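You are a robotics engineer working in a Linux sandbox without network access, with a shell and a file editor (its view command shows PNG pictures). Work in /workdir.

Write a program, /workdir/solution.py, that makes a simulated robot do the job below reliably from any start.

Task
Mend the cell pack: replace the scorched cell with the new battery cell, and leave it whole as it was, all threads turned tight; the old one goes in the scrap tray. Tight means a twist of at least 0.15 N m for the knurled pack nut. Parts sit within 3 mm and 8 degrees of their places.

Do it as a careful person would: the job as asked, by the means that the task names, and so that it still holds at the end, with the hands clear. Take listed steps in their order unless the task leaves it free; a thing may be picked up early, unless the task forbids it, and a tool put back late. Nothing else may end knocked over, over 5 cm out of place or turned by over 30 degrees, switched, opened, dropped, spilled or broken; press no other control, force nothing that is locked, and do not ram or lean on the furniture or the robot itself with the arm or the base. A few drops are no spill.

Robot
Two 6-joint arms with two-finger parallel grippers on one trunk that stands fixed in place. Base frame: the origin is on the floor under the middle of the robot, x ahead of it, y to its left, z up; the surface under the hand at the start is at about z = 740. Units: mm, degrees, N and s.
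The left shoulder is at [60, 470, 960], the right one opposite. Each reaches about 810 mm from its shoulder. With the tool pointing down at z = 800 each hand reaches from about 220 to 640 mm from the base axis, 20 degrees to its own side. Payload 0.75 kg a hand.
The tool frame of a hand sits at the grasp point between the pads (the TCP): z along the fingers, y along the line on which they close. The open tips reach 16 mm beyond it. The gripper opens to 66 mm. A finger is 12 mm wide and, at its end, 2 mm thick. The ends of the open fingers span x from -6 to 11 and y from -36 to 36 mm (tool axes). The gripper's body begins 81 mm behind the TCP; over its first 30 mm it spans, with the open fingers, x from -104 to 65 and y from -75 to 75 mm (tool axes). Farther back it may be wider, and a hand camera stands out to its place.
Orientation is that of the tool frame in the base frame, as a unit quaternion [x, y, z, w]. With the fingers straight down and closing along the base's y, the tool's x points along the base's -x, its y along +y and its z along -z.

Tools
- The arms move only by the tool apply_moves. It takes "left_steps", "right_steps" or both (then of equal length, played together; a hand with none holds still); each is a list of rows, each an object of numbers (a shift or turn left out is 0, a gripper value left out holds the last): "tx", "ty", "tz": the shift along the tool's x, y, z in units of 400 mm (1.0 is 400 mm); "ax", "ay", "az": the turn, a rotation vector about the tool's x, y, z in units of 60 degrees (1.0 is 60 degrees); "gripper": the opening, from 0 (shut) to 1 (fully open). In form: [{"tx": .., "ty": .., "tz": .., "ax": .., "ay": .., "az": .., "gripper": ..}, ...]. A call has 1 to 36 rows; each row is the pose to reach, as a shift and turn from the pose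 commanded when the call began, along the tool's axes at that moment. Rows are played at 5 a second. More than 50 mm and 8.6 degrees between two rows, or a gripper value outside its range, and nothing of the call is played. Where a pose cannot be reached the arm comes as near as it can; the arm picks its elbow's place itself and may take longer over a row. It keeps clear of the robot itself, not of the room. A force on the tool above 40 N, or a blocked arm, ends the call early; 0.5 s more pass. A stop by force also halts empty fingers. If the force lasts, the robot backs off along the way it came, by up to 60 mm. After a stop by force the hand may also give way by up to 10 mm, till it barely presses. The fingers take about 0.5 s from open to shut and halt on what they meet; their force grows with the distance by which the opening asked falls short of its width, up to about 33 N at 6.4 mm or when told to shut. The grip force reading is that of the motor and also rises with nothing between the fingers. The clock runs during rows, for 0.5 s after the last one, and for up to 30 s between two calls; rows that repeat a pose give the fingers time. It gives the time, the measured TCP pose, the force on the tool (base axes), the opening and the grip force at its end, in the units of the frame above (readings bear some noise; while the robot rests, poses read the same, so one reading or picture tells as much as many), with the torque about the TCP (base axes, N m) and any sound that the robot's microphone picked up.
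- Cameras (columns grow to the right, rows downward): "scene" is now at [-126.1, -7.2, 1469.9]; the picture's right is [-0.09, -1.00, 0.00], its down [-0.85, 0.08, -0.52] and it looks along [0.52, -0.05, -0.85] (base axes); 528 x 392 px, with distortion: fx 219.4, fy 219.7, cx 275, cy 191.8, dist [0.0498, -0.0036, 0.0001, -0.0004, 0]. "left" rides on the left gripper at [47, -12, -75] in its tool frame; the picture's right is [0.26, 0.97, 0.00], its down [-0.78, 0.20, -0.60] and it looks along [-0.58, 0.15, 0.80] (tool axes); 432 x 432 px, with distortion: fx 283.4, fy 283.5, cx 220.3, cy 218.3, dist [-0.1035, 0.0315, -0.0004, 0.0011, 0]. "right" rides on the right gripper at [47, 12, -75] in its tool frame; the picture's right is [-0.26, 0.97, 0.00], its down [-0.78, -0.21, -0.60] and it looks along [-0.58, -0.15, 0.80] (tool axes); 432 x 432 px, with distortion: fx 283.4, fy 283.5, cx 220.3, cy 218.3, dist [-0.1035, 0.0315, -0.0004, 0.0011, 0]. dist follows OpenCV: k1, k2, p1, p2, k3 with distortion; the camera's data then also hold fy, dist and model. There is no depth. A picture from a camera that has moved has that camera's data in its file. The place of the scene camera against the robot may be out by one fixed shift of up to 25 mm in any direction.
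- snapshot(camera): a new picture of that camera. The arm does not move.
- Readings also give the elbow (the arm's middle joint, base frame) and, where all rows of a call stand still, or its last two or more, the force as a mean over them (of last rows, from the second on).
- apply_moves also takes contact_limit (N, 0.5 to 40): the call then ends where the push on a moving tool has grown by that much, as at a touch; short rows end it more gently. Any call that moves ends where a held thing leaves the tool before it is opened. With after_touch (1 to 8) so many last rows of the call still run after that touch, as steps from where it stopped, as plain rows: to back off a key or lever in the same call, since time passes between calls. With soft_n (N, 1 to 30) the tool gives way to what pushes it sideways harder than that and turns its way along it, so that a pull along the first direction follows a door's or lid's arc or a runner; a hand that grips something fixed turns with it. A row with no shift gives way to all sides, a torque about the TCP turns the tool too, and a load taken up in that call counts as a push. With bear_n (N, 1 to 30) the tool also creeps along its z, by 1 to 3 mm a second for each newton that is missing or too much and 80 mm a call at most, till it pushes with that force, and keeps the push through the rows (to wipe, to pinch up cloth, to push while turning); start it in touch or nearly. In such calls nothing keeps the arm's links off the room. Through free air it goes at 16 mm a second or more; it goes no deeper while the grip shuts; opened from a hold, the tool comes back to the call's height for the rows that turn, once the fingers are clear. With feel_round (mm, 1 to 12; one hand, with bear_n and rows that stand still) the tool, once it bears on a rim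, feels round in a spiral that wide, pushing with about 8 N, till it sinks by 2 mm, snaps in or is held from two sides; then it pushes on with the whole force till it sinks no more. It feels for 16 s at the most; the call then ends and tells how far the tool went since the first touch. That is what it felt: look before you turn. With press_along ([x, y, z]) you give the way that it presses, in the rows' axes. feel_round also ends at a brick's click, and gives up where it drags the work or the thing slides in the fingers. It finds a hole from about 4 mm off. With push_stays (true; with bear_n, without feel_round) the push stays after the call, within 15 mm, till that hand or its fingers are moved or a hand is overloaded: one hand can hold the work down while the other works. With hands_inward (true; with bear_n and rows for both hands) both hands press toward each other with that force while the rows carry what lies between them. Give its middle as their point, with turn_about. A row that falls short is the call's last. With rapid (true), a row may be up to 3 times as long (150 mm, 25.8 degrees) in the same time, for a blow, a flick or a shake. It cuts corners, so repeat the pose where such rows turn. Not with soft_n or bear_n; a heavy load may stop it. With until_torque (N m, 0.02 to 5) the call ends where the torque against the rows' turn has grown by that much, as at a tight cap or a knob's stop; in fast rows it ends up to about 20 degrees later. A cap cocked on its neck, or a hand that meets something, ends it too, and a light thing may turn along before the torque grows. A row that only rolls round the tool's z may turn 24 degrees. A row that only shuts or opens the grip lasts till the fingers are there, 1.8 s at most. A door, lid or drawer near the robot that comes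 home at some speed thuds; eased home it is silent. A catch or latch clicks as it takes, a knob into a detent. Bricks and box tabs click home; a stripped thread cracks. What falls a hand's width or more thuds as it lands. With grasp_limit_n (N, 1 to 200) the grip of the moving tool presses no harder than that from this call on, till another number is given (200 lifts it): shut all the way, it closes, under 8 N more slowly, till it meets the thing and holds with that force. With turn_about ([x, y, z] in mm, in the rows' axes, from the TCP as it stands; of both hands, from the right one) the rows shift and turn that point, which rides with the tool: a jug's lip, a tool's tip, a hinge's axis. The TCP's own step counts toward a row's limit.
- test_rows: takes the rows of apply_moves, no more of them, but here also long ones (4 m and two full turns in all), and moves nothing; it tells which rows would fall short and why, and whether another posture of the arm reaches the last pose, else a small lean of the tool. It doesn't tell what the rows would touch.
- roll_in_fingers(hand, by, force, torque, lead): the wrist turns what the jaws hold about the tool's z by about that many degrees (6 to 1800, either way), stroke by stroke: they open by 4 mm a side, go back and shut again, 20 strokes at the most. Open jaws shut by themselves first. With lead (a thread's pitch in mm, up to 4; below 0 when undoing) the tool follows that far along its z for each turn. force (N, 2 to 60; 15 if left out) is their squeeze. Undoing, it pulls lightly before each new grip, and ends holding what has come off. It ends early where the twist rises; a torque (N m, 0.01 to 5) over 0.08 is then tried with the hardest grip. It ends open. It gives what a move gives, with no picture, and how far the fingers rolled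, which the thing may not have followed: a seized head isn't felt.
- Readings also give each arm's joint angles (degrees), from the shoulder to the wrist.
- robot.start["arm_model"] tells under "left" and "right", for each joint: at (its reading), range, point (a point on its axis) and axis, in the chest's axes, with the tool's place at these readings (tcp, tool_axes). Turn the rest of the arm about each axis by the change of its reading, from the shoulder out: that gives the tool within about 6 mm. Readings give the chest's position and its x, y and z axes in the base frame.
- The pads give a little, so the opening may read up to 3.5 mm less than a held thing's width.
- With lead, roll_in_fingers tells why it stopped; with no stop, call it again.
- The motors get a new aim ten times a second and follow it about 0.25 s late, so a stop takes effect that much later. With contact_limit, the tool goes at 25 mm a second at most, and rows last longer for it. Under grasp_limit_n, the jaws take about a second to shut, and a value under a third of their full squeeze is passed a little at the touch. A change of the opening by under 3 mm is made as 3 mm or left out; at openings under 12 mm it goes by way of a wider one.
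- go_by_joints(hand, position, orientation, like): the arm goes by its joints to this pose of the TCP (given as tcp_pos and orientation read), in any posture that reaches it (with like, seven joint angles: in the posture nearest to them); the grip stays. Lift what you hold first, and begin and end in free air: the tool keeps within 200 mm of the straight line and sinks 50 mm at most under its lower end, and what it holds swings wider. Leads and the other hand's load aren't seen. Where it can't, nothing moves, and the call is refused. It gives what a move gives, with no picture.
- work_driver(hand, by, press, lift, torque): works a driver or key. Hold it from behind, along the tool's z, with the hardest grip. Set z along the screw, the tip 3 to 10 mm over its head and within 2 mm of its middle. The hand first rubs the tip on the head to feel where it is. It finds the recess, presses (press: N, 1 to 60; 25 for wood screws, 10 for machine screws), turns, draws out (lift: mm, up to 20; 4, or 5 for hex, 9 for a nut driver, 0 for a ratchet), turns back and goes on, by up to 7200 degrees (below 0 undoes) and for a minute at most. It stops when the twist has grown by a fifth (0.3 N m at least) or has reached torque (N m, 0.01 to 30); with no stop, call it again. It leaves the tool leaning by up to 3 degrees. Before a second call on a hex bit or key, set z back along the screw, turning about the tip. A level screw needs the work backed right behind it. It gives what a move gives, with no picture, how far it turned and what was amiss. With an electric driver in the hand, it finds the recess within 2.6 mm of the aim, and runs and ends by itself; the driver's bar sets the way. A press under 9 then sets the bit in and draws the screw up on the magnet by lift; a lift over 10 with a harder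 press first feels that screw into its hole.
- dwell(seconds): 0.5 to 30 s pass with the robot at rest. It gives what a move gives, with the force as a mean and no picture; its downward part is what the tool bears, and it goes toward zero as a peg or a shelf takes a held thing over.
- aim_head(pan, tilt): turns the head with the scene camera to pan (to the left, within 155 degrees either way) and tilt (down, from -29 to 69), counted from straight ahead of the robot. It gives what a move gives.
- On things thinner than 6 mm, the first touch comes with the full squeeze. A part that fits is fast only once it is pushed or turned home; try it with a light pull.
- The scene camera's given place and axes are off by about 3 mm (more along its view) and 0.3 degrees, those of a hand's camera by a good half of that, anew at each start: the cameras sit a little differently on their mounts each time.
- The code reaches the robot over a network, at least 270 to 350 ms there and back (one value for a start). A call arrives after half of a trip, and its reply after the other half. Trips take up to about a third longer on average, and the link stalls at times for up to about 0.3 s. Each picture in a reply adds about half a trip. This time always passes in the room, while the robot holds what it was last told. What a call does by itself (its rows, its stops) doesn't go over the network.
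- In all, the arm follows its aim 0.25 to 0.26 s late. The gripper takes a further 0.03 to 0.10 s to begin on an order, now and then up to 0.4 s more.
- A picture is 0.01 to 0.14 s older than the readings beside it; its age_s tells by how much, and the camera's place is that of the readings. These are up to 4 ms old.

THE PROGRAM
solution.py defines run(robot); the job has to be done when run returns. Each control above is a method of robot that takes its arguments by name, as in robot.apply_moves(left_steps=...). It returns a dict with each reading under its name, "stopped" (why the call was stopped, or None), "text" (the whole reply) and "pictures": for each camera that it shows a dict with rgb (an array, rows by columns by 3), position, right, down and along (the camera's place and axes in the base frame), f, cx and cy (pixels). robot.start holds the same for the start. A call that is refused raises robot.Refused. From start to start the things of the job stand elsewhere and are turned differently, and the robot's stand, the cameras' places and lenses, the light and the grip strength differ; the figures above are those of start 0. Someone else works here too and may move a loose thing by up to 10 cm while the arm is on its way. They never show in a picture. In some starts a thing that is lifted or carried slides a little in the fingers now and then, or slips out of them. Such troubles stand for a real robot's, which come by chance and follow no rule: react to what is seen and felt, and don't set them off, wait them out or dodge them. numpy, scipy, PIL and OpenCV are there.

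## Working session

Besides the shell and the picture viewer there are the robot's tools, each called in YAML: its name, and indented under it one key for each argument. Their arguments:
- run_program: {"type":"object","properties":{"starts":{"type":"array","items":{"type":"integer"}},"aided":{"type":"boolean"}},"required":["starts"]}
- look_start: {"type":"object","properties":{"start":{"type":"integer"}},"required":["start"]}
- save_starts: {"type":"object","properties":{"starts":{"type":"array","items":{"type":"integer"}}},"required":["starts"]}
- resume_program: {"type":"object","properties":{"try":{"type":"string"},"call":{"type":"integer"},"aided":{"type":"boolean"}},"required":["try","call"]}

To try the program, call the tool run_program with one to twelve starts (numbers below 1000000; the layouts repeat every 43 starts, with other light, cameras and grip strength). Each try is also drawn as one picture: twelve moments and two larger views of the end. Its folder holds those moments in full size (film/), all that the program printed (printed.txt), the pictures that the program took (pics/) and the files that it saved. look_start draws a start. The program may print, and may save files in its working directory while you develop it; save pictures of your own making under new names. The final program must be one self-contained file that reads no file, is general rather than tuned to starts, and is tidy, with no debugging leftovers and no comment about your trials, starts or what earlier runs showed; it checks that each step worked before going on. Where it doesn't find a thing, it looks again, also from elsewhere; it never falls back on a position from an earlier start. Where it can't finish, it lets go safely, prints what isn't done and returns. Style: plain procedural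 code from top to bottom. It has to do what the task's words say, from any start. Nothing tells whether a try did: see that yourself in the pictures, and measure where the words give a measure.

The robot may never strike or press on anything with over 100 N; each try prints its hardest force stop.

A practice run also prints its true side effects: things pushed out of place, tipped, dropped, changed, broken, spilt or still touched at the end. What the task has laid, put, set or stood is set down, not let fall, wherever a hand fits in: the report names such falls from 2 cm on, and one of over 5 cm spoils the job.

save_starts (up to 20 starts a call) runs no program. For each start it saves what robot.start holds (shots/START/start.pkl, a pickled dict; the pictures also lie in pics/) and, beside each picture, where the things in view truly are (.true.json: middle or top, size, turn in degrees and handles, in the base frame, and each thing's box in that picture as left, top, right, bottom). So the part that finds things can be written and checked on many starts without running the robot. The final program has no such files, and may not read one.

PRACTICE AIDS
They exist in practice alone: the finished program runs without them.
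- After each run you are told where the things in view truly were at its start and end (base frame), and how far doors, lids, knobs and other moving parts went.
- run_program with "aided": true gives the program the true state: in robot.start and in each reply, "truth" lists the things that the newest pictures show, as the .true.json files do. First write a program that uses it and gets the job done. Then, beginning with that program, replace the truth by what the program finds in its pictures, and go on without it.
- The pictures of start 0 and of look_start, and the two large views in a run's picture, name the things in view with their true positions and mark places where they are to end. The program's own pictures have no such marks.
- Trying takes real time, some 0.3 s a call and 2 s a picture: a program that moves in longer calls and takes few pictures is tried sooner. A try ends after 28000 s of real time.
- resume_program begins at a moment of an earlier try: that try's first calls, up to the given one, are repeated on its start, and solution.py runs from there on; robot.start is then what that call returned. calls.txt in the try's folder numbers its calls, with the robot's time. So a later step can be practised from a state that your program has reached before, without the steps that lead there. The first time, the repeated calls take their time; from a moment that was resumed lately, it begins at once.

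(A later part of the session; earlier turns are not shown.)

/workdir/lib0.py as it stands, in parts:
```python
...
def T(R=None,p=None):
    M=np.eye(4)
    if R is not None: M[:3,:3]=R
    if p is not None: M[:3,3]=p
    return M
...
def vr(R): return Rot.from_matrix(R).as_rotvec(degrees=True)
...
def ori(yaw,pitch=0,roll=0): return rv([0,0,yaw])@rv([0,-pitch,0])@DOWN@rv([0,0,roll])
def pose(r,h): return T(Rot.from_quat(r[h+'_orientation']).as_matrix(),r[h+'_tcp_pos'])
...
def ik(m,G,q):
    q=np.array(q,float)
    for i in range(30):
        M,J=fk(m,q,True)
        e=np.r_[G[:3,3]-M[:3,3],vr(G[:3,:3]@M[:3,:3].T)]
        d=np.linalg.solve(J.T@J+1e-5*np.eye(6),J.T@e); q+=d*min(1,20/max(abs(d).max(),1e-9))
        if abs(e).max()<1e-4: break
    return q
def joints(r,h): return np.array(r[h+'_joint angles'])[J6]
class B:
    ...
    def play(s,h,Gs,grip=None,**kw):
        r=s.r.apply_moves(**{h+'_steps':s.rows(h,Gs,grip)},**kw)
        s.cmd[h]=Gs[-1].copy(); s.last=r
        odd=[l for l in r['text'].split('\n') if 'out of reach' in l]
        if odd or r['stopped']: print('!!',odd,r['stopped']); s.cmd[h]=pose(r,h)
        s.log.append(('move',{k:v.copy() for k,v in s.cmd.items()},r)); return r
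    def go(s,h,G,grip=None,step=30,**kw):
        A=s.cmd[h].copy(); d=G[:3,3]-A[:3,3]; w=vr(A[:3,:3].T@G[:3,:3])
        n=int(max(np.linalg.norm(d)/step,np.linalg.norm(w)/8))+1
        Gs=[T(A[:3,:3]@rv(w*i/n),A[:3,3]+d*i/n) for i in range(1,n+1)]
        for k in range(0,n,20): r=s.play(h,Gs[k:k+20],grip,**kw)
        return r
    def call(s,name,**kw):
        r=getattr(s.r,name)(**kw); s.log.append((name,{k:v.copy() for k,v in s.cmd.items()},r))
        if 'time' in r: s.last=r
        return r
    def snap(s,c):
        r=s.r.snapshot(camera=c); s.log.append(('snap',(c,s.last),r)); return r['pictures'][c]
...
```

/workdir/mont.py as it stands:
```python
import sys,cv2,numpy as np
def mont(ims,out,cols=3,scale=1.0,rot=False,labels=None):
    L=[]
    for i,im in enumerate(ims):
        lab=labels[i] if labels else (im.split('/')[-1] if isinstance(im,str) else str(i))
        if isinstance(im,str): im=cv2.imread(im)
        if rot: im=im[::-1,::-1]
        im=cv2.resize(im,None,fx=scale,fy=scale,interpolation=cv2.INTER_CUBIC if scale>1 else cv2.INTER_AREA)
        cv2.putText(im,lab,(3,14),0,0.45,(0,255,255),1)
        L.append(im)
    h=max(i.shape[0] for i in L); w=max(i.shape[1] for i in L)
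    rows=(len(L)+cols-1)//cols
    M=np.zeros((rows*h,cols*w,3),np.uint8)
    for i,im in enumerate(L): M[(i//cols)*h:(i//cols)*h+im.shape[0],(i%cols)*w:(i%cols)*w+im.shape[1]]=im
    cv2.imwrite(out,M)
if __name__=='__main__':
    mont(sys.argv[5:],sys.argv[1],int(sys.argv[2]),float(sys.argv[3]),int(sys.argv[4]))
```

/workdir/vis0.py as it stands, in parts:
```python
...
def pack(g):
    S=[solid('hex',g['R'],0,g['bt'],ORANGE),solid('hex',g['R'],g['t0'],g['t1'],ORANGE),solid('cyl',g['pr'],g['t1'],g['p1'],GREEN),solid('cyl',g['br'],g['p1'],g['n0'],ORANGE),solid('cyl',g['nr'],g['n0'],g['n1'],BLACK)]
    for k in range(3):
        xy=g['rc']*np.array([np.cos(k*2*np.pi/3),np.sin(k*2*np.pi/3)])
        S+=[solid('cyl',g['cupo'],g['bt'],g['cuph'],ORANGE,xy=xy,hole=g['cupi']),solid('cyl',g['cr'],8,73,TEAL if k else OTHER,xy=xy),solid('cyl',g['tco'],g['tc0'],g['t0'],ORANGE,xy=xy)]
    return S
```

```bash
cd /workdir; head -45 $(ls -d runs/*|tail -1)/o.txt
```

```text
down 5.5 [ 0.23 -0.03 -1.23 -0.43  0.87  0.5 ] [ 0.5 -2.4  6.7] [0.4, -0.9, 2.2] [0.06, 0.09, 0.0]
    6.8 [ 0.24 -0.02 -1.14 -0.43  0.76  0.51] [ 0.4 -2.4  6.1] [-0.4, -0.8, 3.4] [0.12, 0.13, 0.01]
    8.7 [ 0.22  0.05 -1.18 -0.36  0.82  0.48] [ 0.3 -2.3  5.6] [0.3, -0.2, 1.4] [0.15, 0.12, 0.02]
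    11.5 [ 0.22  0.02 -0.98 -0.36  0.66  0.37] [ 0.2 -2.1  4.9] [0.0, 0.6, 1.8] [0.15, 0.13, -0.01]
    17.4 [ 0.2   0.16 -1.   -0.3   0.62  0.34] [ 0.2 -2.1  3.6] [-0.9, 0.8, 1.8] [0.06, 0.11, -0.01]
    28.2 [ 0.17  0.22 -0.65 -0.16  0.41  0.4 ] [-0.4 -1.5  1.3] [0.2, 0.1, 0.1] [0.06, -0.01, 0.01]
up 29.5 [ 0.17  1.41  0.55 -0.24 -0.52  0.28] [ -1.4   0.9 -16.4] [1.5, -1.7, -2.7] [-0.11, -0.09, 0.03]
    30.9 [ 0.18  1.34  0.46 -0.31 -0.46  0.3 ] [ -1.2   0.8 -15.3] [2.4, -5.1, -2.6] [-0.11, -0.08, 0.04]
    32.8 [ 0.16  1.31  0.37 -0.31 -0.34  0.28] [ -1.1   0.9 -14.5] [3.1, -6.0, -2.7] [-0.09, -0.08, 0.0]
    35.6 [ 0.13  1.26  0.3  -0.21 -0.29  0.34] [ -1.    0.8 -13.7] [2.9, -5.0, -1.4] [-0.11, -0.02, 0.02]
    41.5 [ 0.13  1.1   0.23 -0.25 -0.31  0.35] [ -0.7   0.4 -11.8] [2.6, -5.3, -1.1] [-0.07, -0.05, -0.01]
    52.3 [ 0.12  0.92  0.06 -0.23 -0.11  0.34] [-0.6  0.3 -9.1] [3.5, -4.4, -0.6] [-0.04, -0.04, 0.01]
    73.2 [ 0.09  0.6   0.05 -0.17 -0.1   0.31] [-0.4  0.1 -6. ] [1.5, -2.3, -0.9] [-0.02, -0.05, 0.01]
down 74.5 [ 0.14 -0.49 -0.34 -0.24  0.3   0.38] [ 0.1 -1.2  6.5] [0.6, -0.2, 1.7] [0.12, 0.09, 0.02]
dither 77.8 [ 0.1   0.18 -0.18 -0.26  0.04 -0.01] [ 0.1 -0.4 -0.8] [2.1, -3.4, 0.4] [0.19, 0.09, -0.01]
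    79.6 [ 0.1   0.19 -0.16 -0.26  0.01 -0.01] [ 0.1 -0.4 -1. ] [1.2, -3.3, 0.7] [0.18, 0.04, 0.01]
    85.5 [ 0.1   0.19 -0.05 -0.26 -0.1  -0.02] [ 0.1 -0.3 -1.6] [1.0, -1.4, 1.3] [0.12, 0.01, -0.03]
dither 88.8 [-0.    0.58  0.21 -0.18 -0.25  0.13] [ 0.1  1.1 -6.7] [0.1, 0.1, -1.2] [-0.13, -0.05, 0.0]
    90.7 [ 0.    0.6   0.15 -0.18 -0.2   0.13] [ 0.1  1.  -6.5] [0.7, -1.0, -0.9] [-0.12, -0.04, 0.02]
    96.5 [ 0.    0.57  0.04 -0.24 -0.16  0.14] [ 0.5  0.8 -5.7] [0.2, -0.8, -1.1] [-0.08, -0.02, 0.01]
slowdither 102.2 [-0.04  0.56 -0.2  -0.24  0.1   0.1 ] [ 0.9  0.8 -4.3] [-1.9, 3.8, -2.2] [-0.16, -0.16, 0.0]
    104.1 [-0.07  0.51 -0.2  -0.15  0.07  0.05] [ 1.   0.7 -3.9] [-2.5, 2.9, -1.2] [-0.14, -0.13, 0.01]
    110.0 [-0.03  0.52 -0.36 -0.22  0.14  0.1 ] [ 1.1  0.2 -3.1] [2.1, -3.9, -0.7] [0.07, 0.0, -0.04]
step[0, 0, 1] 111.1 [-0.03  0.57 -0.09 -0.22 -0.19  0.11] [ 1.   0.3 -5. ] [1.0, -0.5, -2.4] [-0.16, -0.11, -0.03]
step[0, 0, 1] 112.1 [-0.09  0.66 -0.04 -0.08 -0.14  0.02] [ 0.9  0.8 -6.1] [-2.1, 3.4, -2.2] [-0.15, -0.12, -0.01]
step[0, 0, 1] 113.2 [-0.04  0.8  -0.   -0.2  -0.1   0.09] [ 0.6  1.2 -7.7] [-1.7, 3.1, -2.5] [-0.17, -0.12, -0.04]
step[0, 0, 1] 114.3 [-0.04  0.82 -0.04 -0.2  -0.07  0.09] [ 0.6  1.1 -7.6] [-2.1, 2.4, -2.2] [-0.15, -0.12, 0.04]
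step[0, 0, 1] 115.4 [-0.06  0.85  0.22 -0.14 -0.27  0.05] [ 0.4  1.5 -9.3] [0.9, -0.3, -3.1] [-0.14, -0.15, -0.02]
step[0, 0, -1] 116.4 [-0.05  0.91 -0.34 -0.16  0.4   0.07] [ 0.4  1.5 -6.9] [-2.0, 3.8, -1.6] [-0.03, -0.08, -0.01]
step[0, 0, -1] 117.5 [-0.03  0.72 -0.42 -0.2   0.41  0.2 ] [ 0.6  1.  -4.7] [3.3, -6.0, -0.3] [0.17, 0.09, -0.06]
step[0, 0, -1] 118.6 [-0.07  0.64 -0.54 -0.15  0.28  0.15] [ 1.3  0.2 -3.4] [3.7, -7.4, 1.6] [0.17, 0.05, -0.02]
step[0, 0, -1] 119.6 [-0.07  0.54 -0.74 -0.15  0.58  0.16] [ 1.2  0.2 -1.4] [0.3, -1.1, 0.7] [0.2, 0.07, 0.0]
step[0, 0, -1] 120.8 [-0.07  0.4  -0.88 -0.09  0.54  0.15] [ 1.5 -0.7  0.7] [1.4, -0.8, 0.9] [0.12, 0.11, 0.0]
step[1, 0, 0] 121.8 [ 0.15  0.22 -0.54 -0.19  0.45  0.28] [-0.5 -0.8  0.7] [-4.4, 7.9, -0.9] [-0.07, 0.04, 0.03]
step[1, 0, 0] 122.9 [ 0.24 -0.13 -0.16 -0.23  0.17  0.48] [-1.2 -1.   2.1] [-4.7, 8.4, -1.0] [-0.21, -0.1, 0.01]
step[1, 0, 0] 124.0 [ 0.34 -0.04 -0.4  -0.29  0.23  0.59] [-1.5 -2.   2.5] [-6.2, 9.3, -1.0] [-0.2, -0.09, 0.03]
step[1, 0, 0] 125.1 [ 0.33 -0.21 -0.06 -0.29  0.06  0.57] [-1.7 -1.4  2.4] [-5.5, 10.1, -0.6] [-0.19, -0.11, 0.0]
step[1, 0, 0] 126.2 [ 0.26 -0.35  0.08 -0.29  0.05  0.5 ] [-1.3 -0.7  3. ] [-5.0, 9.4, -0.6] [-0.16, -0.02, 0.05]
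step[0, -1, 0] 127.2 [ 0.1  -0.31  0.14 -0.23  0.05  0.33] [-0.3  0.2  2.3] [-5.4, 9.6, -0.3] [-0.21, -0.08, 0.01]
step[0, -1, 0] 128.3 [-0.   -0.13 -0.11 -0.23  0.11  0.23] [0.8 0.2 1.8] [-5.4, 9.9, -0.8] [-0.19, -0.06, -0.01]
step[0, -1, 0] 129.4 [-0.02 -0.03 -0.14 -0.23  0.05  0.21] [1.1 0.1 1. ] [-5.1, 10.4, -0.7] [-0.18, -0.1, -0.03]
step[0, -1, 0] 130.5 [ 0.01 -0.02 -0.27 -0.23  0.17  0.13] [ 0.9 -0.1  1.6] [-5.8, 9.9, -1.5] [-0.18, -0.09, 0.0]
step[0, -1, 0] 131.5 [ 0.07 -0.15 -0.15 -0.23  0.18  0.19] [ 0.2 -0.1  2.3] [-5.7, 9.9, -0.2] [-0.16, -0.07, -0.02]
time: 131.5
left_tcp_pos: [342.2, -18.1, 882.3]
```

```bash
cd /workdir; cat > solution.py <<'E'
import sys; sys.path.insert(0,'/workdir')
from lib0 import *
np.set_printoptions(precision=2,suppress=True,linewidth=200)
def run(robot):
    b=B(robot); h='left'; m=b.model[h]; f=open('o.txt','w')
    b.go('right',T(ori(0),[300,-330,1050]))
    P=np.array([420,70,740.]); rr=P-[60,470,740]; rr/=np.linalg.norm(rr); A=np.array([rr,np.cross([0,0,1],rr),[0,0,1]])
    def show(tag):
        r=b.last;q=joints(r,h); print(tag,r['time'],ik(m,pose(r,h),q)-ik(m,b.cmd[h],q),'cmd',A@(b.cmd[h][:3,3]-P),'meas',A@(np.array(r[h+'_tcp_pos'])-P),'rot',A@vr(pose(r,h)[:3,:3]@ori(-50).T),(A@r[h+'_wrist_force']).round(1),A@r[h+'_moment'],file=f)
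    b.go(h,T(ori(-50),P+[0,0,200]),grip=0.1); b.go(h,T(ori(-50),P+[0,0,25])); show('')
    for z in (15,10,5,0,-5,-10,-15,-20,-30,-40,-30,-20,-10,0,10,20,30,40,20):
        b.go(h,T(ori(-50),P+[0,0,z]),step=4); show('')
    r=b.play(h,[b.cmd[h]]*10,bear_n=5); show('bear5'); print([l for l in r['text'].split('\n') if not l.startswith(('left_','right_','chest','head'))],file=f)
    r=b.play(h,[b.cmd[h]]*15,bear_n=15); show('bear15'); print([l for l in r['text'].split('\n') if not l.startswith(('left_','right_','chest','head'))],file=f)
    r=b.play(h,[b.cmd[h]]*2); show('rest')
    r=b.play(h,[b.cmd[h]]*15,bear_n=15,push_stays=True); show('bear15'); print([l for l in r['text'].split('\n') if not l.startswith(('left_','right_','chest','head'))],file=f)
    b.call('dwell',seconds=1); show('dwell')
    for i in range(4):
        b.go(h,T(p=[0,0,10])@b.cmd[h]); show('up')
    b.go(h,T(p=[0,0,100])@b.cmd[h])
    b.go('right',T(ori(70,40),[380,-130,920])); b.snap('right')
    b.go(h,T(ori(-110),b.cmd[h][:3,3])); b.snap('right')
    b.go(h,T(ori(-20),b.cmd[h][:3,3])); b.snap('right')
E
```

```text
(no output)
```

run_program:
  starts: [1]
  aided: true

```text
start 1: the program ran to its end; ended at 71 s after 38 calls; force stops 7, the hardest at 43 N; side effects: none; picture: runs/007_start1/film.png
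truly, at the start (base frame, mm): cell pack base middle [332.0, -8.0, 787.0], turned -92.0 degrees; battery cell middle [339.0, -22.0, 780.0], turned -92.0 degrees; battery cell middle [338.0, 161.0, 772.0], turned -91.0 degrees; cell pack top middle [332.0, -8.0, 817.0], turned -92.0 degrees; knurled pack nut middle [332.0, -8.0, 834.0], turned -92.0 degrees; scorched cell middle [316.0, -8.0, 780.0], turned -92.0 degrees; scrap top [382.0, -201.0, 744.0], turned -50.0 degrees; scrap tray middle [382.0, -201.0, 757.0], turned -50.0 degrees; leaflet middle [626.0, -51.0, 873.0], turned -97.0 degrees
truly, at the end (base frame, mm): cell pack base middle [332.0, -8.0, 787.0], turned -92.0 degrees; battery cell middle [339.0, -22.0, 780.0], turned -92.0 degrees; battery cell middle [338.0, 161.0, 772.0], turned -91.0 degrees; cell pack top middle [332.0, -8.0, 817.0], turned -92.0 degrees; knurled pack nut middle [332.0, -8.0, 834.0], turned -92.0 degrees; scorched cell middle [316.0, -8.0, 780.0], turned -92.0 degrees; scrap top [382.0, -201.0, 744.0], turned -50.0 degrees; scrap tray middle [382.0, -201.0, 757.0], turned -50.0 degrees; leaflet middle [626.0, -51.0, 873.0], turned -97.0 degrees
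!! [] stopped in row 2 (left hand): the force on the tool passed its limit at 42 N (the readings are from after the stop); the commanded pose is now the measured one
!! [] stopped in row 8 (left hand): the force on the tool passed its limit at 40 N (the readings are from after the stop); the commanded pose is now the measured one
!! [] stopped in row 9 (left hand): the force on the tool passed its limit at 42 N (the readings are from after the stop); the commanded pose is now the measured one
!! [] stopped in row 9 (left hand): the force on the tool passed its limit at 43 N (the readings are from after the stop); the commanded pose is now the measured one
!! [] stopped in row 8 (left hand): the force on the tool passed its limit at 40 N (the readings are from after the stop); the commanded pose is now the measured one
!! [] stopped in row 9 (left hand): the force on the tool passed its limit at 41 N (the readings are from after the stop); the commanded pose is now the measured one
!! [] stopped in row 8 (left hand): the force on the tool passed its limit at 40 N (the readings are from after the stop); the commanded pose is now the measured one
```

```bash
cd /workdir; D=$(ls -d runs/*|tail -1); cat $D/o.txt; python3 mont.py /tmp/a.png 3 1.2 1 $(ls $D/pics/*right.png | tail -3)
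```

```text
 6.3 [ 0.26 -0.31 -0.83 -0.08  0.67  0.4 ] cmd [ 0.  0. 25.] meas [ 3.52 -2.22 31.8 ] rot [ 0.07 -0.47  0.1 ] [ 1.2 -0.4  2. ] [ 0.02  0.1  -0.02]
 7.8 [ 0.23 -0.27 -0.8  -0.09  0.6   0.47] cmd [ 0.  0. 15.] meas [ 3.57 -1.87 21.2 ] rot [ 0.07 -0.47  0.2 ] [ 0.2 -0.1  1.9] [0.03 0.18 0.  ]
 9.0 [ 0.14 -0.52 -0.6  -0.02  0.5   0.35] cmd [ 0.  0. 10.] meas [ 3.68 -1.29 17.7 ] rot [ 0.01 -0.62  0.2 ] [-0.7 -1.1  7.3] [0.03 0.28 0.  ]
 10.4 [ 0.14 -1.07 -0.55 -0.02  1.    0.25] cmd [0. 0. 5.] meas [ 3.68 -1.29 17.6 ] rot [ 0.01 -0.62  0.1 ] [-2.6  0.2 14.9] [-0.03  0.44 -0.03]
 11.7 [ 0.14 -1.61 -0.54 -0.02  1.53  0.09] cmd [0. 0. 0.] meas [ 3.82 -1.29 17.6 ] rot [ 0.01 -0.62 -0.05] [-13.2   0.6  20.7] [-0.06  0.52 -0.07]
 12.9 [ 0.16 -2.22 -0.36 -0.07  1.85  0.13] cmd [ 0.  0. -5.] meas [ 3.96 -1.28 17.5 ] rot [ 0.06 -0.72 -0.05] [-19.3   0.7  26.7] [-0.06  0.59 -0.02]
 14.2 [ 0.15 -2.79 -0.28 -0.07  2.34  0.02] cmd [  0.   0. -10.] meas [ 4.03 -1.2  17.5 ] rot [ 0.06 -0.72 -0.16] [-19.5   0.7  33.4] [-0.09  0.75 -0.06]
 15.5 [0. 0. 0. 0. 0. 0.] cmd [ 3.75 -1.36 17.6 ] meas [ 3.75 -1.36 17.6 ] rot [ 0.12 -0.57 -0.31] [-2.4 -0.7  4.9] [ 0.03 -0.01 -0.03]
 18.0 [0. 0. 0. 0. 0. 0.] cmd [ 3.83 -1.43 17.7 ] meas [ 3.83 -1.43 17.7 ] rot [-0.05 -0.77 -0.67] [-2.8 -0.9  3.9] [ 0.04 -0.05  0.  ]
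 20.5 [0. 0. 0. 0. 0. 0.] cmd [ 3.9  -1.49 17.6 ] meas [ 3.9  -1.49 17.6 ] rot [ 0.16 -0.68 -1.08] [-2.2 -0.4  5.3] [ 0.01  0.   -0.06]
 23.1 [0. 0. 0. 0. 0. 0.] cmd [ 4.18 -1.48 17.7 ] meas [ 4.18 -1.48 17.7 ] rot [-0.   -0.87 -1.34] [-3.3 -0.5  5.1] [-0.02  0.03 -0.02]
 25.5 [0. 0. 0. 0. 0. 0.] cmd [ 4.18 -1.48 17.7 ] meas [ 4.18 -1.48 17.7 ] rot [ 0.09 -1.08 -1.34] [-3.4 -1.2  5.4] [ 0.02 -0.04  0.  ]
 28.1 [0. 0. 0. 0. 0. 0.] cmd [ 4.25 -1.4  18.  ] meas [ 4.25 -1.4  18.  ] rot [-0.08 -1.28 -1.54] [-5.1  0.3  4.7] [ 0.01 -0.06 -0.04]
 30.9 [0. 0. 0. 0. 0. 0.] cmd [ 4.39 -1.4  18.  ] meas [ 4.39 -1.4  18.  ] rot [ 0.04 -0.98 -1.18] [-0.8 -0.3  5.7] [0.02 0.01 0.  ]
 32.8 [ 0.15 -1.74 -0.34 -0.04  1.09 -0.91] cmd [0. 0. 0.] meas [ 4.6  -1.32 17.9 ] rot [ 0.04 -0.98 -1.08] [-6.6 -0.6 21.3] [-0.03  0.54 -0.07]
 34.2 [ 0.17 -0.55 -0.58 -0.12  0.31 -0.34] cmd [ 0.  0. 10.] meas [ 4.39 -1.26 17.9 ] rot [ 0.1  -0.83 -0.57] [ 1.6  0.  10.1] [-0.01 -0.   -0.07]
 35.7 [ 0.13  0.35 -0.24  0.   -0.99 -0.03] cmd [ 0.  0. 20.] meas [ 3.6  -1.23 17.8 ] rot [-0.   -0.87 -0.16] [11.2 -0.3 -1. ] [ 0.02 -0.2  -0.05]
 37.2 [ 0.07  1.17 -0.07 -0.04 -0.59  0.03] cmd [ 0.  0. 30.] meas [-1.53 -0.51 19.3 ] rot [ 0.03  0.51 -0.05] [10.4  0.1 -4.5] [-0.03 -0.19  0.04]
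 38.7 [ 0.04  1.14  0.21 -0.05 -0.59  0.01] cmd [ 0.  0. 40.] meas [-2.89 -0.22 28.3 ] rot [ 0.05  0.77 -0.05] [ 5.9  0.7 -4.7] [ 0.03 -0.22 -0.02]
 40.7 [ 0.01 -0.86  0.18  0.   -0.19 -0.04] cmd [ 0.  0. 20.] meas [ 2.56 -0.15 27.3 ] rot [-0.   -0.87 -0.05] [0.8 0.  2.3] [ 0.    0.2  -0.05]
bear5 43.6 [ 0.02  0.05  0.4   0.   -1.32 -0.03] cmd [ 0.  0. 20.] meas [ 2.07 -0.25 17.7 ] rot [-0.   -0.87 -0.05] [-6.2 -0.1  8.1] [-0.05 -0.12 -0.02]
['time: 43.6', "left joints allow a turn about the tool's z of: [170.0, -170.0]", 'stops so far: 7, the hardest at 43 N']
bear15 47.5 [ 0.02  0.09  0.34  0.   -1.3  -0.14] cmd [ 0.  0. 20.] meas [ 2.21 -0.24 17.6 ] rot [-0.   -0.87 -0.16] [-12.7   0.5  16.5] [-0.05  0.21 -0.04]
['time: 47.5', "left joints allow a turn about the tool's z of: [170.0, -170.0]", 'stops so far: 7, the hardest at 43 N']
rest 48.8 [ 0.02  0.09  0.34  0.   -1.3  -0.14] cmd [ 0.  0. 20.] meas [ 2.21 -0.24 17.6 ] rot [-0.   -0.87 -0.16] [-12.   -0.3  17. ] [-0.06  0.23 -0.02]
bear15 52.7 [ 0.02  0.09  0.34  0.   -1.3  -0.14] cmd [ 0.  0. 20.] meas [ 2.21 -0.24 17.6 ] rot [-0.   -0.87 -0.16] [-11.9  -0.1  17. ] [-0.05  0.22 -0.04]
['time: 52.7', "left joints allow a turn about the tool's z of: [170.0, -170.0]", 'stops so far: 7, the hardest at 43 N']
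dwell 54.5 [ 0.02  0.09  0.34  0.   -1.3  -0.14] cmd [ 0.  0. 20.] meas [ 2.21 -0.24 17.6 ] rot [-0.   -0.87 -0.16] [-11.6  -0.3  16.5] [-0.06  0.22 -0.02]
up 55.6 [ 0.01  1.17  0.28  0.06 -2.22 -0.18] cmd [ 0.  0. 30.] meas [ 2.07 -0.25 17.7 ] rot [-0.05 -0.77 -0.16] [-7.1 -0.4  5.5] [ 0.03 -0.13 -0.01]
up 56.7 [ 0.02  2.2   0.28  0.05 -2.38 -0.06] cmd [ 0.  0. 40.] meas [-0.69 -0.32 18.  ] rot [-0.04  0.11 -0.05] [ 0.2 -0.1 -2.2] [-0.03 -0.21  0.  ]
up 57.8 [ 0.05  3.01  0.51 -0.05 -2.76  0.02] cmd [ 0.  0. 50.] meas [-3.1 -0.3 19.3] rot [ 0.05  0.77 -0.05] [ 6.8  1.  -4.3] [ 0.01 -0.23 -0.04]
up 58.9 [ 0.05  2.87  0.73 -0.07 -2.58  0.02] cmd [ 0.  0. 60.] meas [-3.95 -0.21 29.6 ] rot [ 0.06  1.02 -0.05] [ 3.4 -0.7 -4.9] [ 0.01 -0.2  -0.02]
```

View /tmp/a.png

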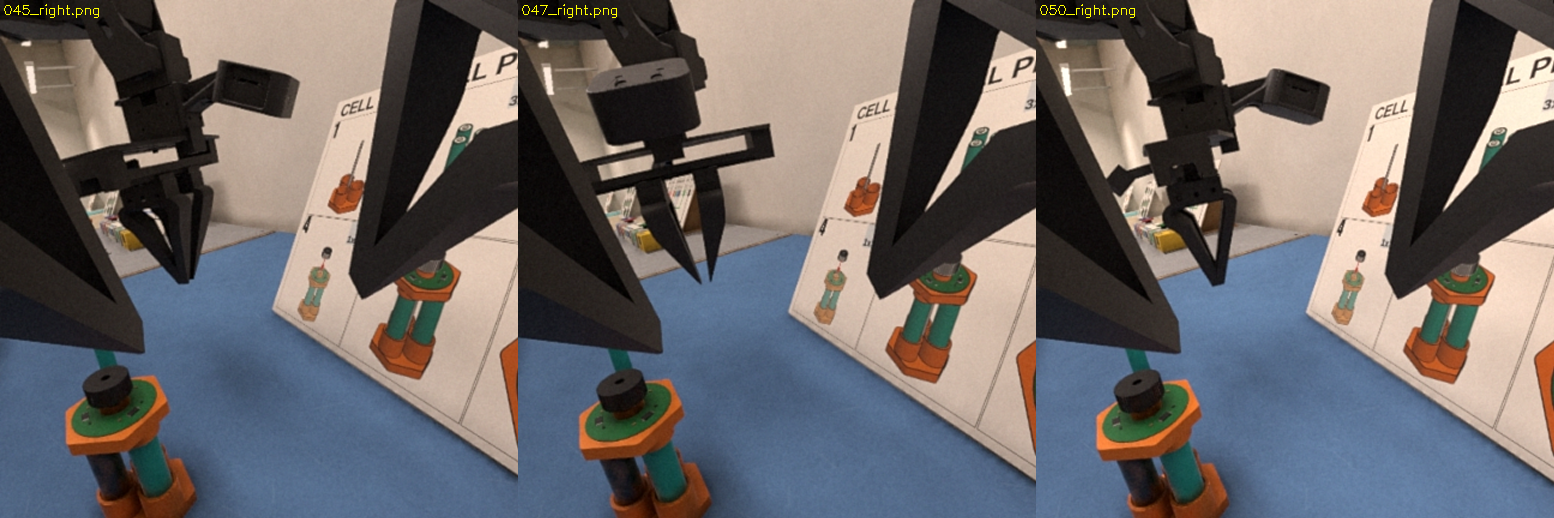

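```bash
mkdir -p /workdir/src; cd /workdir; cat > src/a_geom.py <<'E'
"""Replace the scorched cell of the cell pack.

The hand cameras locate each part by fitting a solid model to its edges. Views of the
pack calibrate the arms, and every grasp and insertion is aimed from a fresh picture.
Poses are 4 x 4 matrices; units are mm, degrees, N and s.
"""
import cv2
import numpy as np
from scipy.optimize import least_squares
from scipy.spatial import ConvexHull
from scipy.spatial.transform import Rotation

HANDS = ("left", "right")
TABLE_Z = 740.0
FULL_OPEN = 66.0
TIP = 16.0                      # the fingertips' reach beyond the TCP
JOINTS = [0, 1, 3, 4, 5, 6]     # the six real joints among the seven readings
DOWN = np.diag([-1.0, 1.0, -1.0])

STATE = {}                      # the robot, its last reply and what is known of the scene
ARMS = {}                       # for each hand: model, calibration and commanded pose

inv = np.linalg.inv
norm = np.linalg.norm


# ---------------------------------------------------------------- geometry

def frame(rotation=None, position=None):
    pose = np.eye(4)
    if rotation is not None:
        pose[:3, :3] = rotation
    if position is not None:
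        pose[:3, 3] = position
    return pose


def shift(x=0.0, y=0.0, z=0.0):
    return frame(position=[x, y, z])


def turn(x=0.0, y=0.0, z=0.0):
    return frame(Rotation.from_rotvec([x, y, z], degrees=True).as_matrix())


def turn_of(pose):
    return Rotation.from_matrix(pose[:3, :3]).as_rotvec(degrees=True)


def carry(pose, points):
    return np.asarray(points, float) @ pose[:3, :3].T + pose[:3, 3]


def unit(v):
    return v / np.maximum(norm(v, axis=-1, keepdims=True), 1e-9)


def ramp(x, low, high):
    return np.clip((x - low) / (high - low), 0, 1)


def heading(v):
    return float(np.degrees(np.arctan2(v[1], v[0])))


def toward(angle):
    return np.array([np.cos(np.radians(angle)), np.sin(np.radians(angle))])


def wrap(angle, period=360.0):
    return (angle + period / 2) % period - period / 2


def lean_of(pose):
    """The angle between a part's z axis and the vertical."""
    return float(np.degrees(np.arccos(np.clip(pose[2, 2], -1, 1))))


# ---------------------------------------------------------------- kinematics

def forward(hand, q):
    """The tool's pose at joint angles q, and its Jacobian."""
    model = ARMS[hand]["model"]
    pose = STATE["chest"]
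    axes, points = [], []
    for angle, j in zip(q, JOINTS):
        axis, point = unit(np.array(model["axis"][j])), np.array(model["point"][j])
        axes.append(pose[:3, :3] @ axis)
        points.append(carry(pose, point))
        pose = pose @ shift(*point) @ turn(*axis * (angle - model["at"][j])) @ shift(*-point)
    pose = pose @ frame(Rotation.from_matrix(np.array(model["tool_axes"]).T).as_matrix(), model["tcp"])
    axes = np.array(axes)
    return pose, np.vstack([np.radians(np.cross(axes, pose[:3, 3] - points)).T, axes.T])


def pose_error(goal, pose):
    return np.r_[goal[:3, 3] - pose[:3, 3], turn_of(goal[:3, :3] @ pose[:3, :3].T)]


def shoulder(hand):
    return carry(STATE["chest"], ARMS[hand]["model"]["point"][1])


def inverse(hand, goal, q=None):
    """Joint angles for a pose, with the elbow up and the wrist unflipped."""
    if q is None:
        side = -1 if hand == "left" else 1
        out = heading(carry(goal, [0, 0, -200]) - shoulder(hand))
        q = [side * out, 25, 80, 0, 60, side * wrap(out - heading(goal[:3, 1]) + 90)]
    q = np.array(q, float)
    for _ in range(40):
        pose, jacobian = forward(hand, q)
        error = pose_error(goal, pose)
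        if abs(error).max() < 1e-3:
            break
        step = np.linalg.solve(jacobian.T @ jacobian + 1e-4 * np.eye(6), jacobian.T @ error)
        q += step * min(1, 15 / max(abs(step).max(), 1e-9))
        q[2] = max(q[2], 14.0)
    return q


E
cat > src/b_vis.py <<'E'
# ---------------------------------------------------------------- pictures

BACK, OTHER, FINGER, ORANGE, GREEN, TEAL, BLACK, WHITE, RED, MAT = range(10)


def camera_pose(picture):
    axes = np.array([picture["right"], picture["down"], picture["along"]]).T
    return frame(Rotation.from_matrix(axes).as_matrix(), picture["position"])


def project(picture, points):
    """Pixels of points given in the camera's frame."""
    points = np.asarray(points, float)
    depth = np.maximum(points[..., 2], 1e-3)
    x, y = points[..., 0] / depth, points[..., 1] / depth
    k1, k2, p1, p2, k3 = picture.get("dist", np.zeros(5))
    r = np.minimum(x * x + y * y, 4)
    gain = 1 + k1 * r + k2 * r ** 2 + k3 * r ** 3
    u = x * gain + 2 * p1 * x * y + p2 * (r + 2 * x * x)
    v = y * gain + p1 * (r + 2 * y * y) + 2 * p2 * x * y
    return np.stack([picture["f"] * u + picture["cx"], picture["fy"] * v + picture["cy"]], -1)


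def rays(picture, pixels):
    """Directions through pixels in the camera's frame, scaled to unit depth."""
    matrix = np.array([[picture["f"], 0, picture["cx"]], [0, picture["fy"], picture["cy"]], [0, 0, 1]])
    flat = cv2.undistortPoints(np.asarray(pixels, float).reshape(-1, 1, 2), matrix,
                               np.asarray(picture.get("dist", np.zeros(5)), float))[:, 0]
    return np.c_[flat, np.ones(len(flat))]


def sample(image, pixels):
    """Interpolated values of a many-channel image at a 2-D array of pixels."""
    x, y = pixels[..., 0].astype(np.float32), pixels[..., 1].astype(np.float32)
    return np.dstack([cv2.remap(image[..., k:k + 4], x, y, cv2.INTER_LINEAR, borderMode=cv2.BORDER_REPLICATE)
                      for k in range(0, image.shape[2], 4)])


def classify(picture):
    """Add to a picture how much each pixel looks like each material."""
    picture = dict(picture)
    picture.setdefault("fy", picture["f"])
    image = picture["image"] = picture["rgb"].astype(np.float32)
    smooth = cv2.GaussianBlur(image, (0, 0), 0.7) + 6
    red, blue = np.log(smooth[..., 0] / smooth[..., 1]), np.log(smooth[..., 2] / smooth[..., 1])
    chroma = np.hypot(red, blue)
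    like = picture["like"] = np.zeros(image.shape[:2] + (10,), np.float32)
    like[..., ORANGE] = ramp(red, 0.1, 0.4) * ramp(-blue, 0.15, 0.45)
    like[..., GREEN] = ramp(-red, 0.0, 0.3) * ramp(-blue, 0.1, 0.3)
    like[..., TEAL] = ramp(-red, 0.5, 0.9) * ramp(blue, -0.4, -0.25) * ramp(-blue, -0.2, -0.05)
    like[..., BLACK] = ramp(-chroma, -0.35, -0.15) * ramp(-smooth.max(-1), -110, -70)
    like[..., WHITE] = ramp(-chroma, -0.4, -0.2) * ramp(smooth.min(-1), 90, 130)
    like[..., MAT] = ramp(blue - red, 0.25, 0.5) * ramp(blue, 0.05, 0.15)
    return picture


E
cat > src/c_model.py <<'E'
# ---------------------------------------------------------------- solid models

def cylinder(radius, z0, z1, side, top=None, at=(0.0, 0.0), hole=0.0):
    """An upright cylinder or tube with sample points along its rims."""
    points, tangents = [], []
    for r, z in [(radius, z0), (radius, z1)] + [(hole, z1)] * (hole > 0):
        a = np.linspace(0, 2 * np.pi, max(10, int(4 * r)), endpoint=False)
        points.append(np.c_[at[0] + r * np.cos(a), at[1] + r * np.sin(a), np.full(len(a), z)])
        tangents.append(np.c_[-np.sin(a), np.cos(a), 0 * a])
    return dict(radius=radius, z0=z0, z1=z1, at=np.array(at, float), hole=hole, side=side,
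                top=side if top is None else top, points=np.vstack(points), tangents=np.vstack(tangents))


def block(lower, upper, material):
    """The convex solid between two polygons, with sample points along its edges."""
    edges = [(ring[k - 1], ring[k]) for ring in (lower, upper) for k in range(len(ring))]
    points, tangents = [], []
    for a, b in np.array(edges + list(zip(lower, upper)), float):
        length = norm(b - a)
        steps = np.arange(2.0, length - 1.5, 1.75)[:, None]
        points.append(a + steps * (b - a) / length)
        tangents.append(0 * steps + (b - a) / length)
    planes = np.unique(ConvexHull(np.vstack([lower, upper])).equations.round(6), axis=0)
    return dict(planes=planes, side=material, points=np.vstack(points), tangents=np.vstack(tangents))


def hexagon(z0, z1):
    corners = [32.4 * toward(a) for a in range(30, 390, 60)]
    return block([[*c, z0] for c in corners], [[*c, z1] for c in corners], ORANGE)


CELL_R, CELL_H = 9.2, 65.0
CUPS = [15.5 * toward(a) for a in (0, 120, 240)]    # in the base's frame
FLOOR_Z, RIM_Z, ROD_Z = 8.0, 24.0, 93.0             # heights over the base's foot
TOP_Z, NUT_Z = 67.0, 87.0                           # where the feet of top and nut sit
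NUT_R, NUT_H = 13.0, 14.0

BASE = [hexagon(0, FLOOR_Z), cylinder(2.5, FLOOR_Z, ROD_Z, OTHER)]
BASE += [cylinder(12.4, FLOOR_Z, RIM_Z, ORANGE, at=c, hole=9.7) for c in CUPS]


def cell_model(material=TEAL, z=0.0, at=(0.0, 0.0)):
    return [cylinder(CELL_R, z, z + CELL_H - 0.5, material, at=at),
            cylinder(7.6, z + CELL_H - 0.5, z + CELL_H - 0.4, WHITE, at=at)]


def top_model(z=0.0):
    return ([hexagon(z + 6, z + 14), cylinder(25.1, z + 14, z + 14.6, GREEN),
             cylinder(9.2, z + 14.6, z + 20, ORANGE)]
            + [cylinder(12.4, z, z + 6, ORANGE, at=c) for c in CUPS])


def nut_model(z=0.0):
    return [cylinder(NUT_R, z + 3, z + NUT_H, BLACK)]


FG = dict(x0=-5, x1=5, t=1.5, X0=-8, X1=8, Y=25, X2=-8, X3=8, y0=0, y1=0)


def finger_model(width, material=FINGER):
    g = FG
    tip = np.array([[g['x0'], g['y0'], TIP], [g['x1'], g['y0'], TIP], [g['x1'], g['t'], TIP], [g['x0'], g['t'], TIP]])
    root = np.array([[g['X0'], g['y1'], -30], [g['X1'], g['y1'], -30], [g['X3'], g['Y'], -30], [g['X2'], g['Y'], -30]])
    return [block((tip + [0, width / 2, 0]) * [1, s, 1], (root + [0, width / 2, 0]) * [1, s, 1], material)
            for s in (-1, 1)]


# ---------------------------------------------------------------- model fitting

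def cross_circle(origin, directions, radius):
    a, b = (directions ** 2).sum(1), directions @ origin
    root = np.sqrt(b * b - a * (origin @ origin - radius ** 2))
    return (-b - root) / a, (-b + root) / a


def cast(things, directions):
    """Distance and material where rays from the camera meet things: (solids, pose) pairs."""
    nearest, material = np.full(len(directions), np.inf), np.full(len(directions), BACK)
    for solids, pose in things:
        origin, ray = inv(pose)[:3, 3], directions @ pose[:3, :3]
        for s in solids:
            with np.errstate(all="ignore"):
                if "planes" in s:
                    rate = ray @ s["planes"][:, :3].T
                    t = -(s["planes"] @ np.r_[origin, 1]) / rate
                    enter, leave = np.where(rate < 0, t, -np.inf).max(1), np.where(rate > 0, t, np.inf).min(1)
                    face = np.full(len(ray), s["side"])
                else:
                    ends = np.sort((np.array([s["z0"], s["z1"]]) - origin[2]) / ray[:, 2:], axis=1)
                    enter, leave = cross_circle(origin[:2] - s["at"], ray[:, :2], s["radius"])
                    enter, leave = np.maximum(enter, ends[:, 0]), np.minimum(leave, ends[:, 1])
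                    if s["hole"]:
                        near, far = cross_circle(origin[:2] - s["at"], ray[:, :2], s["hole"])
                        enter = np.where((enter > near) & (enter < far), far, enter)
                    face = np.where(enter == ends[:, 0], s["top"], s["side"])
                hit = (enter < leave) & (enter < nearest) & (enter > 0)
            nearest[hit], material[hit] = enter[hit], face[hit]
    return nearest, material


def edge_points(solids, eye):
    """Points and tangents on the solids' edges and on their outlines as seen from eye."""
    points, tangents = [s["points"] for s in solids], [s["tangents"] for s in solids]
    for s in solids:
        if "radius" in s:
            away = eye[:2] - s["at"]
            spread = np.degrees(np.arccos(min(1, s["radius"] / max(norm(away), 1e-6))))
            heights = np.arange(s["z0"] + 0.75, s["z1"] - 0.5, 1.5)
            for side in (-1, 1):
                foot = s["at"] + s["radius"] * toward(heading(away) + side * spread)
                points.append(np.c_[np.tile(foot, (len(heights), 1)), heights])
                tangents.append(np.tile([0.0, 0.0, 1.0], (len(heights), 1)))
    return np.vstack(points), np.vstack(tangents)


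def visible_edges(picture, solids, pose, others):
    """The edge points that part two materials in the picture, with pixels, normals and materials."""
    points, tangents = edge_points(solids, inv(pose)[:3, 3])
    seen, along = carry(pose, points), tangents @ pose[:3, :3].T
    distance = norm(seen, axis=1)
    across = unit(np.cross(seen, along))
    margin = (2.2 * distance / picture["f"])[:, None]
    probes = np.vstack([seen + k * across for k in (-0.03, 0.03, -margin, margin)])
    depth, material = (a.reshape(4, -1) for a in cast([(solids, pose)] + list(others), unit(probes)))
    pixels = project(picture, seen)
    way = unit(project(picture, seen + 0.1 * along) - pixels)
    normals = np.c_[-way[:, 1], way[:, 0]]
    normals *= np.sign(((project(picture, seen + 0.1 * across) - pixels) * normals).sum(1))[:, None]
    low, high = material[:2].min(0), material[:2].max(0)
    keep = (abs(depth[:2].min(0) - distance) < 2.5) & (material[:2] == material[2:]).all(0)
    keep &= (low != high) & (high > FINGER) & ~((low == FINGER) & (high == BLACK)) & (seen[:, 2] > 10)
    keep &= (pixels > 3).all(1) & (pixels < np.array(picture["rgb"].shape[1::-1]) - 4).all(1)
    return points[keep], pixels[keep], normals[keep], material[0, keep], material[1, keep]


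def find_edges(picture, pixels, normals, before, after, reach):
    """Seek each edge along its normal; give its offset in pixels and how clear it is."""
    steps = np.arange(-reach - 3, reach + 4)
    like = sample(picture["like"], pixels[:, None] + steps[None, :, None] * normals[:, None])
    rows = np.arange(len(pixels))
    known = (before > FINGER).astype(int) + (after > FINGER)
    level = (like[rows, :, before] - like[rows, :, after]) / known[:, None]
    fall = (level[:, :-6] + level[:, 1:-5] + level[:, 2:-4] - level[:, 4:-2] - level[:, 5:-1] - level[:, 6:]) / 3
    steps = steps[3:-3]
    best = (fall * (1 - 0.3 * (steps / reach) ** 2)).argmax(1)
    offset = steps[best].astype(float)
    fine = np.linspace(-2.25, 2.25, 10)
    for _ in range(2):
        colour = sample(picture["image"], pixels[:, None] + (offset[:, None] + fine)[..., None] * normals[:, None])
        change = (colour[:, 0] - colour[:, -1])[:, None]
        share = np.clip(((colour - colour[:, -1:]) * change).sum(-1) / ((change ** 2).sum(-1) + 1e-6), 0, 1)
        offset += np.clip(share.sum(1) / 2 - 2.5, -1, 1)
    return offset, ramp(fall[rows, best], 0.2, 0.5)


def fit(picture, solids, pose, others=(), spread=(50, 50, 50, 20, 20, 20), reaches=(16, 10, 6, 4, 3, 3),
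        pivot=0.0):
    """Fit a model's pose in the camera's frame to the picture.

    spread is how far the pose may be off, in shifts and turns about the model's axes at
    the height pivot. Gives the pose, the share of edge points that agree, and their number.
    """
    start, change = pose @ shift(z=pivot), np.zeros(6)
    prior = 1 / np.square(np.array(spread, float))

    def moved(d):
        return start @ shift(*d[:3]) @ turn(*d[3:]) @ shift(z=-pivot)

    for reach in reaches:
        points, pixels, normals, before, after = visible_edges(picture, solids, moved(change), others)
        if len(points) < 8:
            return pose, 0.0, 0
        offset, clear = find_edges(picture, pixels, normals, before, after, reach)
        found = pixels + offset[:, None] * normals
        for k in range(4):
            misses = np.array([((project(picture, carry(moved(change + d), points)) - found) * normals).sum(1)
                               for d in np.vstack([np.zeros(6), 0.01 * np.eye(6)])])
            miss, jacobian = misses[0], (misses[1:] - misses[0]).T / 0.01
            weight = clear / (1 + (miss * (2 + k) / reach) ** 2) * min(1, 9 / reach ** 2)
            change -= np.linalg.solve(jacobian.T @ (jacobian * weight[:, None]) + np.diag(prior),
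                                      jacobian.T @ (miss * weight) + prior * change)
    good = (clear > 0.5) & (abs(miss) < 1)
    return moved(change), float(good.mean()), int(good.sum())


E
cat > dev.py <<'E'
import glob,pickle,json,sys,time
for _f in sorted(glob.glob('/workdir/src/[a-w]_*.py')): exec(compile(open(_f).read(),_f,'exec'))
from mont import mont
np.set_printoptions(precision=2,suppress=True,linewidth=200)
def rpose(r,h): return frame(Rotation.from_quat(r[h+'_orientation']).as_matrix(),r[h+'_tcp_pos'])
def draw(p,solids,M,others=(),sc=3,half=100):
    X,u,nn,a,b=visible_edges(p,solids,M,others)
    im=cv2.resize((255*(p['rgb'][:,:,::-1]/255.)**0.7).astype(np.uint8),None,fx=sc,fy=sc,interpolation=cv2.INTER_CUBIC)
    if len(X)==0: return cv2.resize(im,(int(2*half*sc),)*2)
    off,w=find_edges(p,u,nn,a,b,3)
    for a,ww,o in zip(u,w,off): cv2.circle(im,tuple(((a+.5)*sc).astype(int)),1,(0,255,0) if ww>.5 and abs(o)<1 else (0,0,255),-1)
    c=((u.min(0)+u.max(0))/2*sc).astype(int); h=int(half*sc); c=np.clip(c,h,np.array(im.shape[1::-1])-h)
    return im[c[1]-h:c[1]+h,c[0]-h:c[0]+h]
def lastrun(k=-1): return sorted(glob.glob('/workdir/runs/*'))[k]
E
cat > an6.py <<'E'
exec(open('dev.py').read())
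D=[]
for s in range(40):
    d=pickle.load(open(f'shots/{s}/start.pkl','rb'))
    for h in HANDS:
        p=classify(d['pictures'][h]); E0=inv(rpose(d,h))@camera_pose(p); D.append([s,h,p,E0,inv(E0)])
def lines(g):
    out=[]
    for s in(-1,1):
        A=np.array([[g[0],33+g[3],16],[g[1],33+g[3],16],[g[1],33+g[2],16],[g[4],33+g[5],-30],[g[6],33+g[7],-30]])*[1,s,1]
        for a,b,f in((A[3],A[0],np.linspace(.05,.96,25)),(A[0],A[1],np.linspace(.15,.85,10)),(A[2],A[4],np.linspace(.04,.7,20))):
            out+=[(a+(b-a)*t,(b-a)*s) for t in f]
    return np.array([o[0] for o in out]),unit(np.array([o[1] for o in out]))
g=np.array([-5,5,1.,0,-8,0,10,20]); g0=g.copy()
for reach in(25,16,10,6,4,3):
    obs=[]
    X,Tg=lines(g)
    for s,h,p,E0,M in D:
        u=project(p,carry(M,X)); w=unit(project(p,carry(M,X+.1*Tg))-u); n=np.c_[-w[:,1],w[:,0]]
        c=project(p,carry(M,X*[0,1,1]+np.sign(X[:,1:2])*[0,3,0]-[0,0,8])); 
        sg=np.sign(((u-c)*n).sum(1)[30]); n*=sg
        off,cl=find_edges(p,u,n,np.full(len(u),BLACK),np.full(len(u),BACK),reach); cl*=(u>4).all(1)&(u<427).all(1)
        obs.append((u+off[:,None]*n,n,cl))
    def MM(x,i): return turn(*x[8+6*i+3:8+6*i+6])@inv(D[i][3])@shift(*-x[8+6*i:8+6*i+3])
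    def res(x):
        X,_=lines(x[:8]); return np.concatenate([np.r_[((project(D[i][2],carry(MM(x,i),X))-U)*n).sum(1)*cl,x[8+6*i:8+6*i+6]/[1.5,1.5,1.5,.15,.15,.15]] for i,(U,n,cl) in enumerate(obs)]+[(x[:8]-g0)*[.1,.1,.1,100,.1,.1,.1,.1]])
    sp=np.zeros((116*80+8,8+480),bool); sp[:,:8]=1
    for i in range(80): sp[116*i:116*i+116,8+6*i:14+6*i]=1
    x=least_squares(res,x if reach<25 else np.r_[g,np.zeros(480)],jac_sparsity=sp,loss='soft_l1',f_scale=reach/4,max_nfev=30).x; g=x[:8]
    for i in range(80): D[i][4]=MM(x,i)
    print(g,np.median(abs(res(x))),np.mean([o[2].mean() for o in obs]))
Y=x[8:].reshape(80,6); print(Y[:4]); print(Y[::2].mean(0),Y[1::2].mean(0),Y.std(0))
Z=np.array([np.r_[inv(d[4])[:3,3],turn_of(inv(d[4]))] for d in D]); print(Z[::2].mean(0),Z[::2].std(0),Z[1::2].mean(0),Z[1::2].std(0))
E
python3 an6.py
```

```text
[ -1.72   8.28   3.29   0.   -15.56   3.55  16.34  24.5 ] 0.3815891874636709 0.9666855652355497
[ -1.37   7.93   4.03  -0.01 -17.61   4.38  17.91  21.62] 0.11468606908949261 0.9928499837336421
[ -1.37   7.96   3.9   -0.   -17.75   4.45  17.77  21.76] 0.10016119959216718 0.9939076791520375
[ -1.4    8.03   3.54  -0.   -17.81   4.48  17.72  21.84] 0.09083344996829926 0.9912322589416984
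[ -1.42   8.06   3.41  -0.   -17.84   4.49  17.7   21.82] 0.0879129440499353 0.9901103010036391
[ -1.43   8.09   3.29  -0.   -17.86   4.5   17.68  21.87] 0.08416937820252623 0.9885833776763622
[[ 0.34  2.95  0.7  -0.01 -0.04 -0.17]
 [-2.61 -0.31  0.59  0.07  0.01  0.08]
 [ 0.79  0.   -2.42 -0.04 -0.04 -0.06]
 [ 3.13 -1.8  -0.25  0.01 -0.    0.03]]
[ 0.03  0.4  -0.85  0.01 -0.03 -0.01] [-0.22  0.24 -0.23 -0.   -0.03 -0.01] [1.64 1.18 1.72 0.05 0.04 0.11]
[ 47.08 -12.14 -75.78 -31.19 -23.95  72.43] [1.32 1.1  1.68 0.07 0.06 0.08] [ 46.75  12.56 -75.13 -25.67 -33.37 100.82] [1.71 0.86 1.71 0.06 0.06 0.09]
```

```bash
cd /workdir; cat >> an6.py <<'E'
G=np.array([d[3][:3,3] for d in D]); N=np.array([[47,-12,-75],[47,12,-75]]*40)
print('given',(G-N).mean(0),(G-N).std(0),'corr',[np.corrcoef((G-N)[:,k],(Z[:,:3]-N)[:,k])[0,1] for k in range(3)])
print(np.cov(np.array([inv(d[3])[:3,:3]@y[:3] for d,y in zip(D,Y)]).T))
ims=[]
for i in (2,3):
    p=D[i][2]; u=project(p,carry(D[i][4],lines(g)[0])); im=cv2.resize((255*(p['rgb'][:,:,::-1]/255.)**0.6).astype(np.uint8),None,fx=2,fy=2)
    for a in u: cv2.circle(im,tuple(((a+.5)*2).astype(int)),1,(0,0,255),-1)
    ims.append(im[200:700])
L=pickle.load(open('runs/005_start1/log.pkl','rb'))
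pics=[r['pictures'][c[0]] for k,c,r in L if k=='snap']
for i,k in((2,8),(3,44)):
    p=pics[k]; u=project(p,carry(D[i][4],lines(g)[0])); im=cv2.resize((255*(p['rgb'][:,:,::-1]/255.)**0.6).astype(np.uint8),None,fx=2,fy=2)
    for a in u: cv2.circle(im,tuple(((a+.5)*2).astype(int)),1,(0,0,255),-1)
    ims.append(im[200:700])
mont(ims,'/tmp/a.png',2,.9,True)
E
python3 an6.py | tail -4
```

```text
given [ 0.01 -0.11  0.08] [0.86 0.94 0.17] corr [np.float64(0.155102351061828), np.float64(0.29446207343504605), np.float64(0.08149584136619617)]
[[1.45 0.06 0.32]
 [0.06 1.44 0.26]
 [0.32 0.26 4.23]]
```

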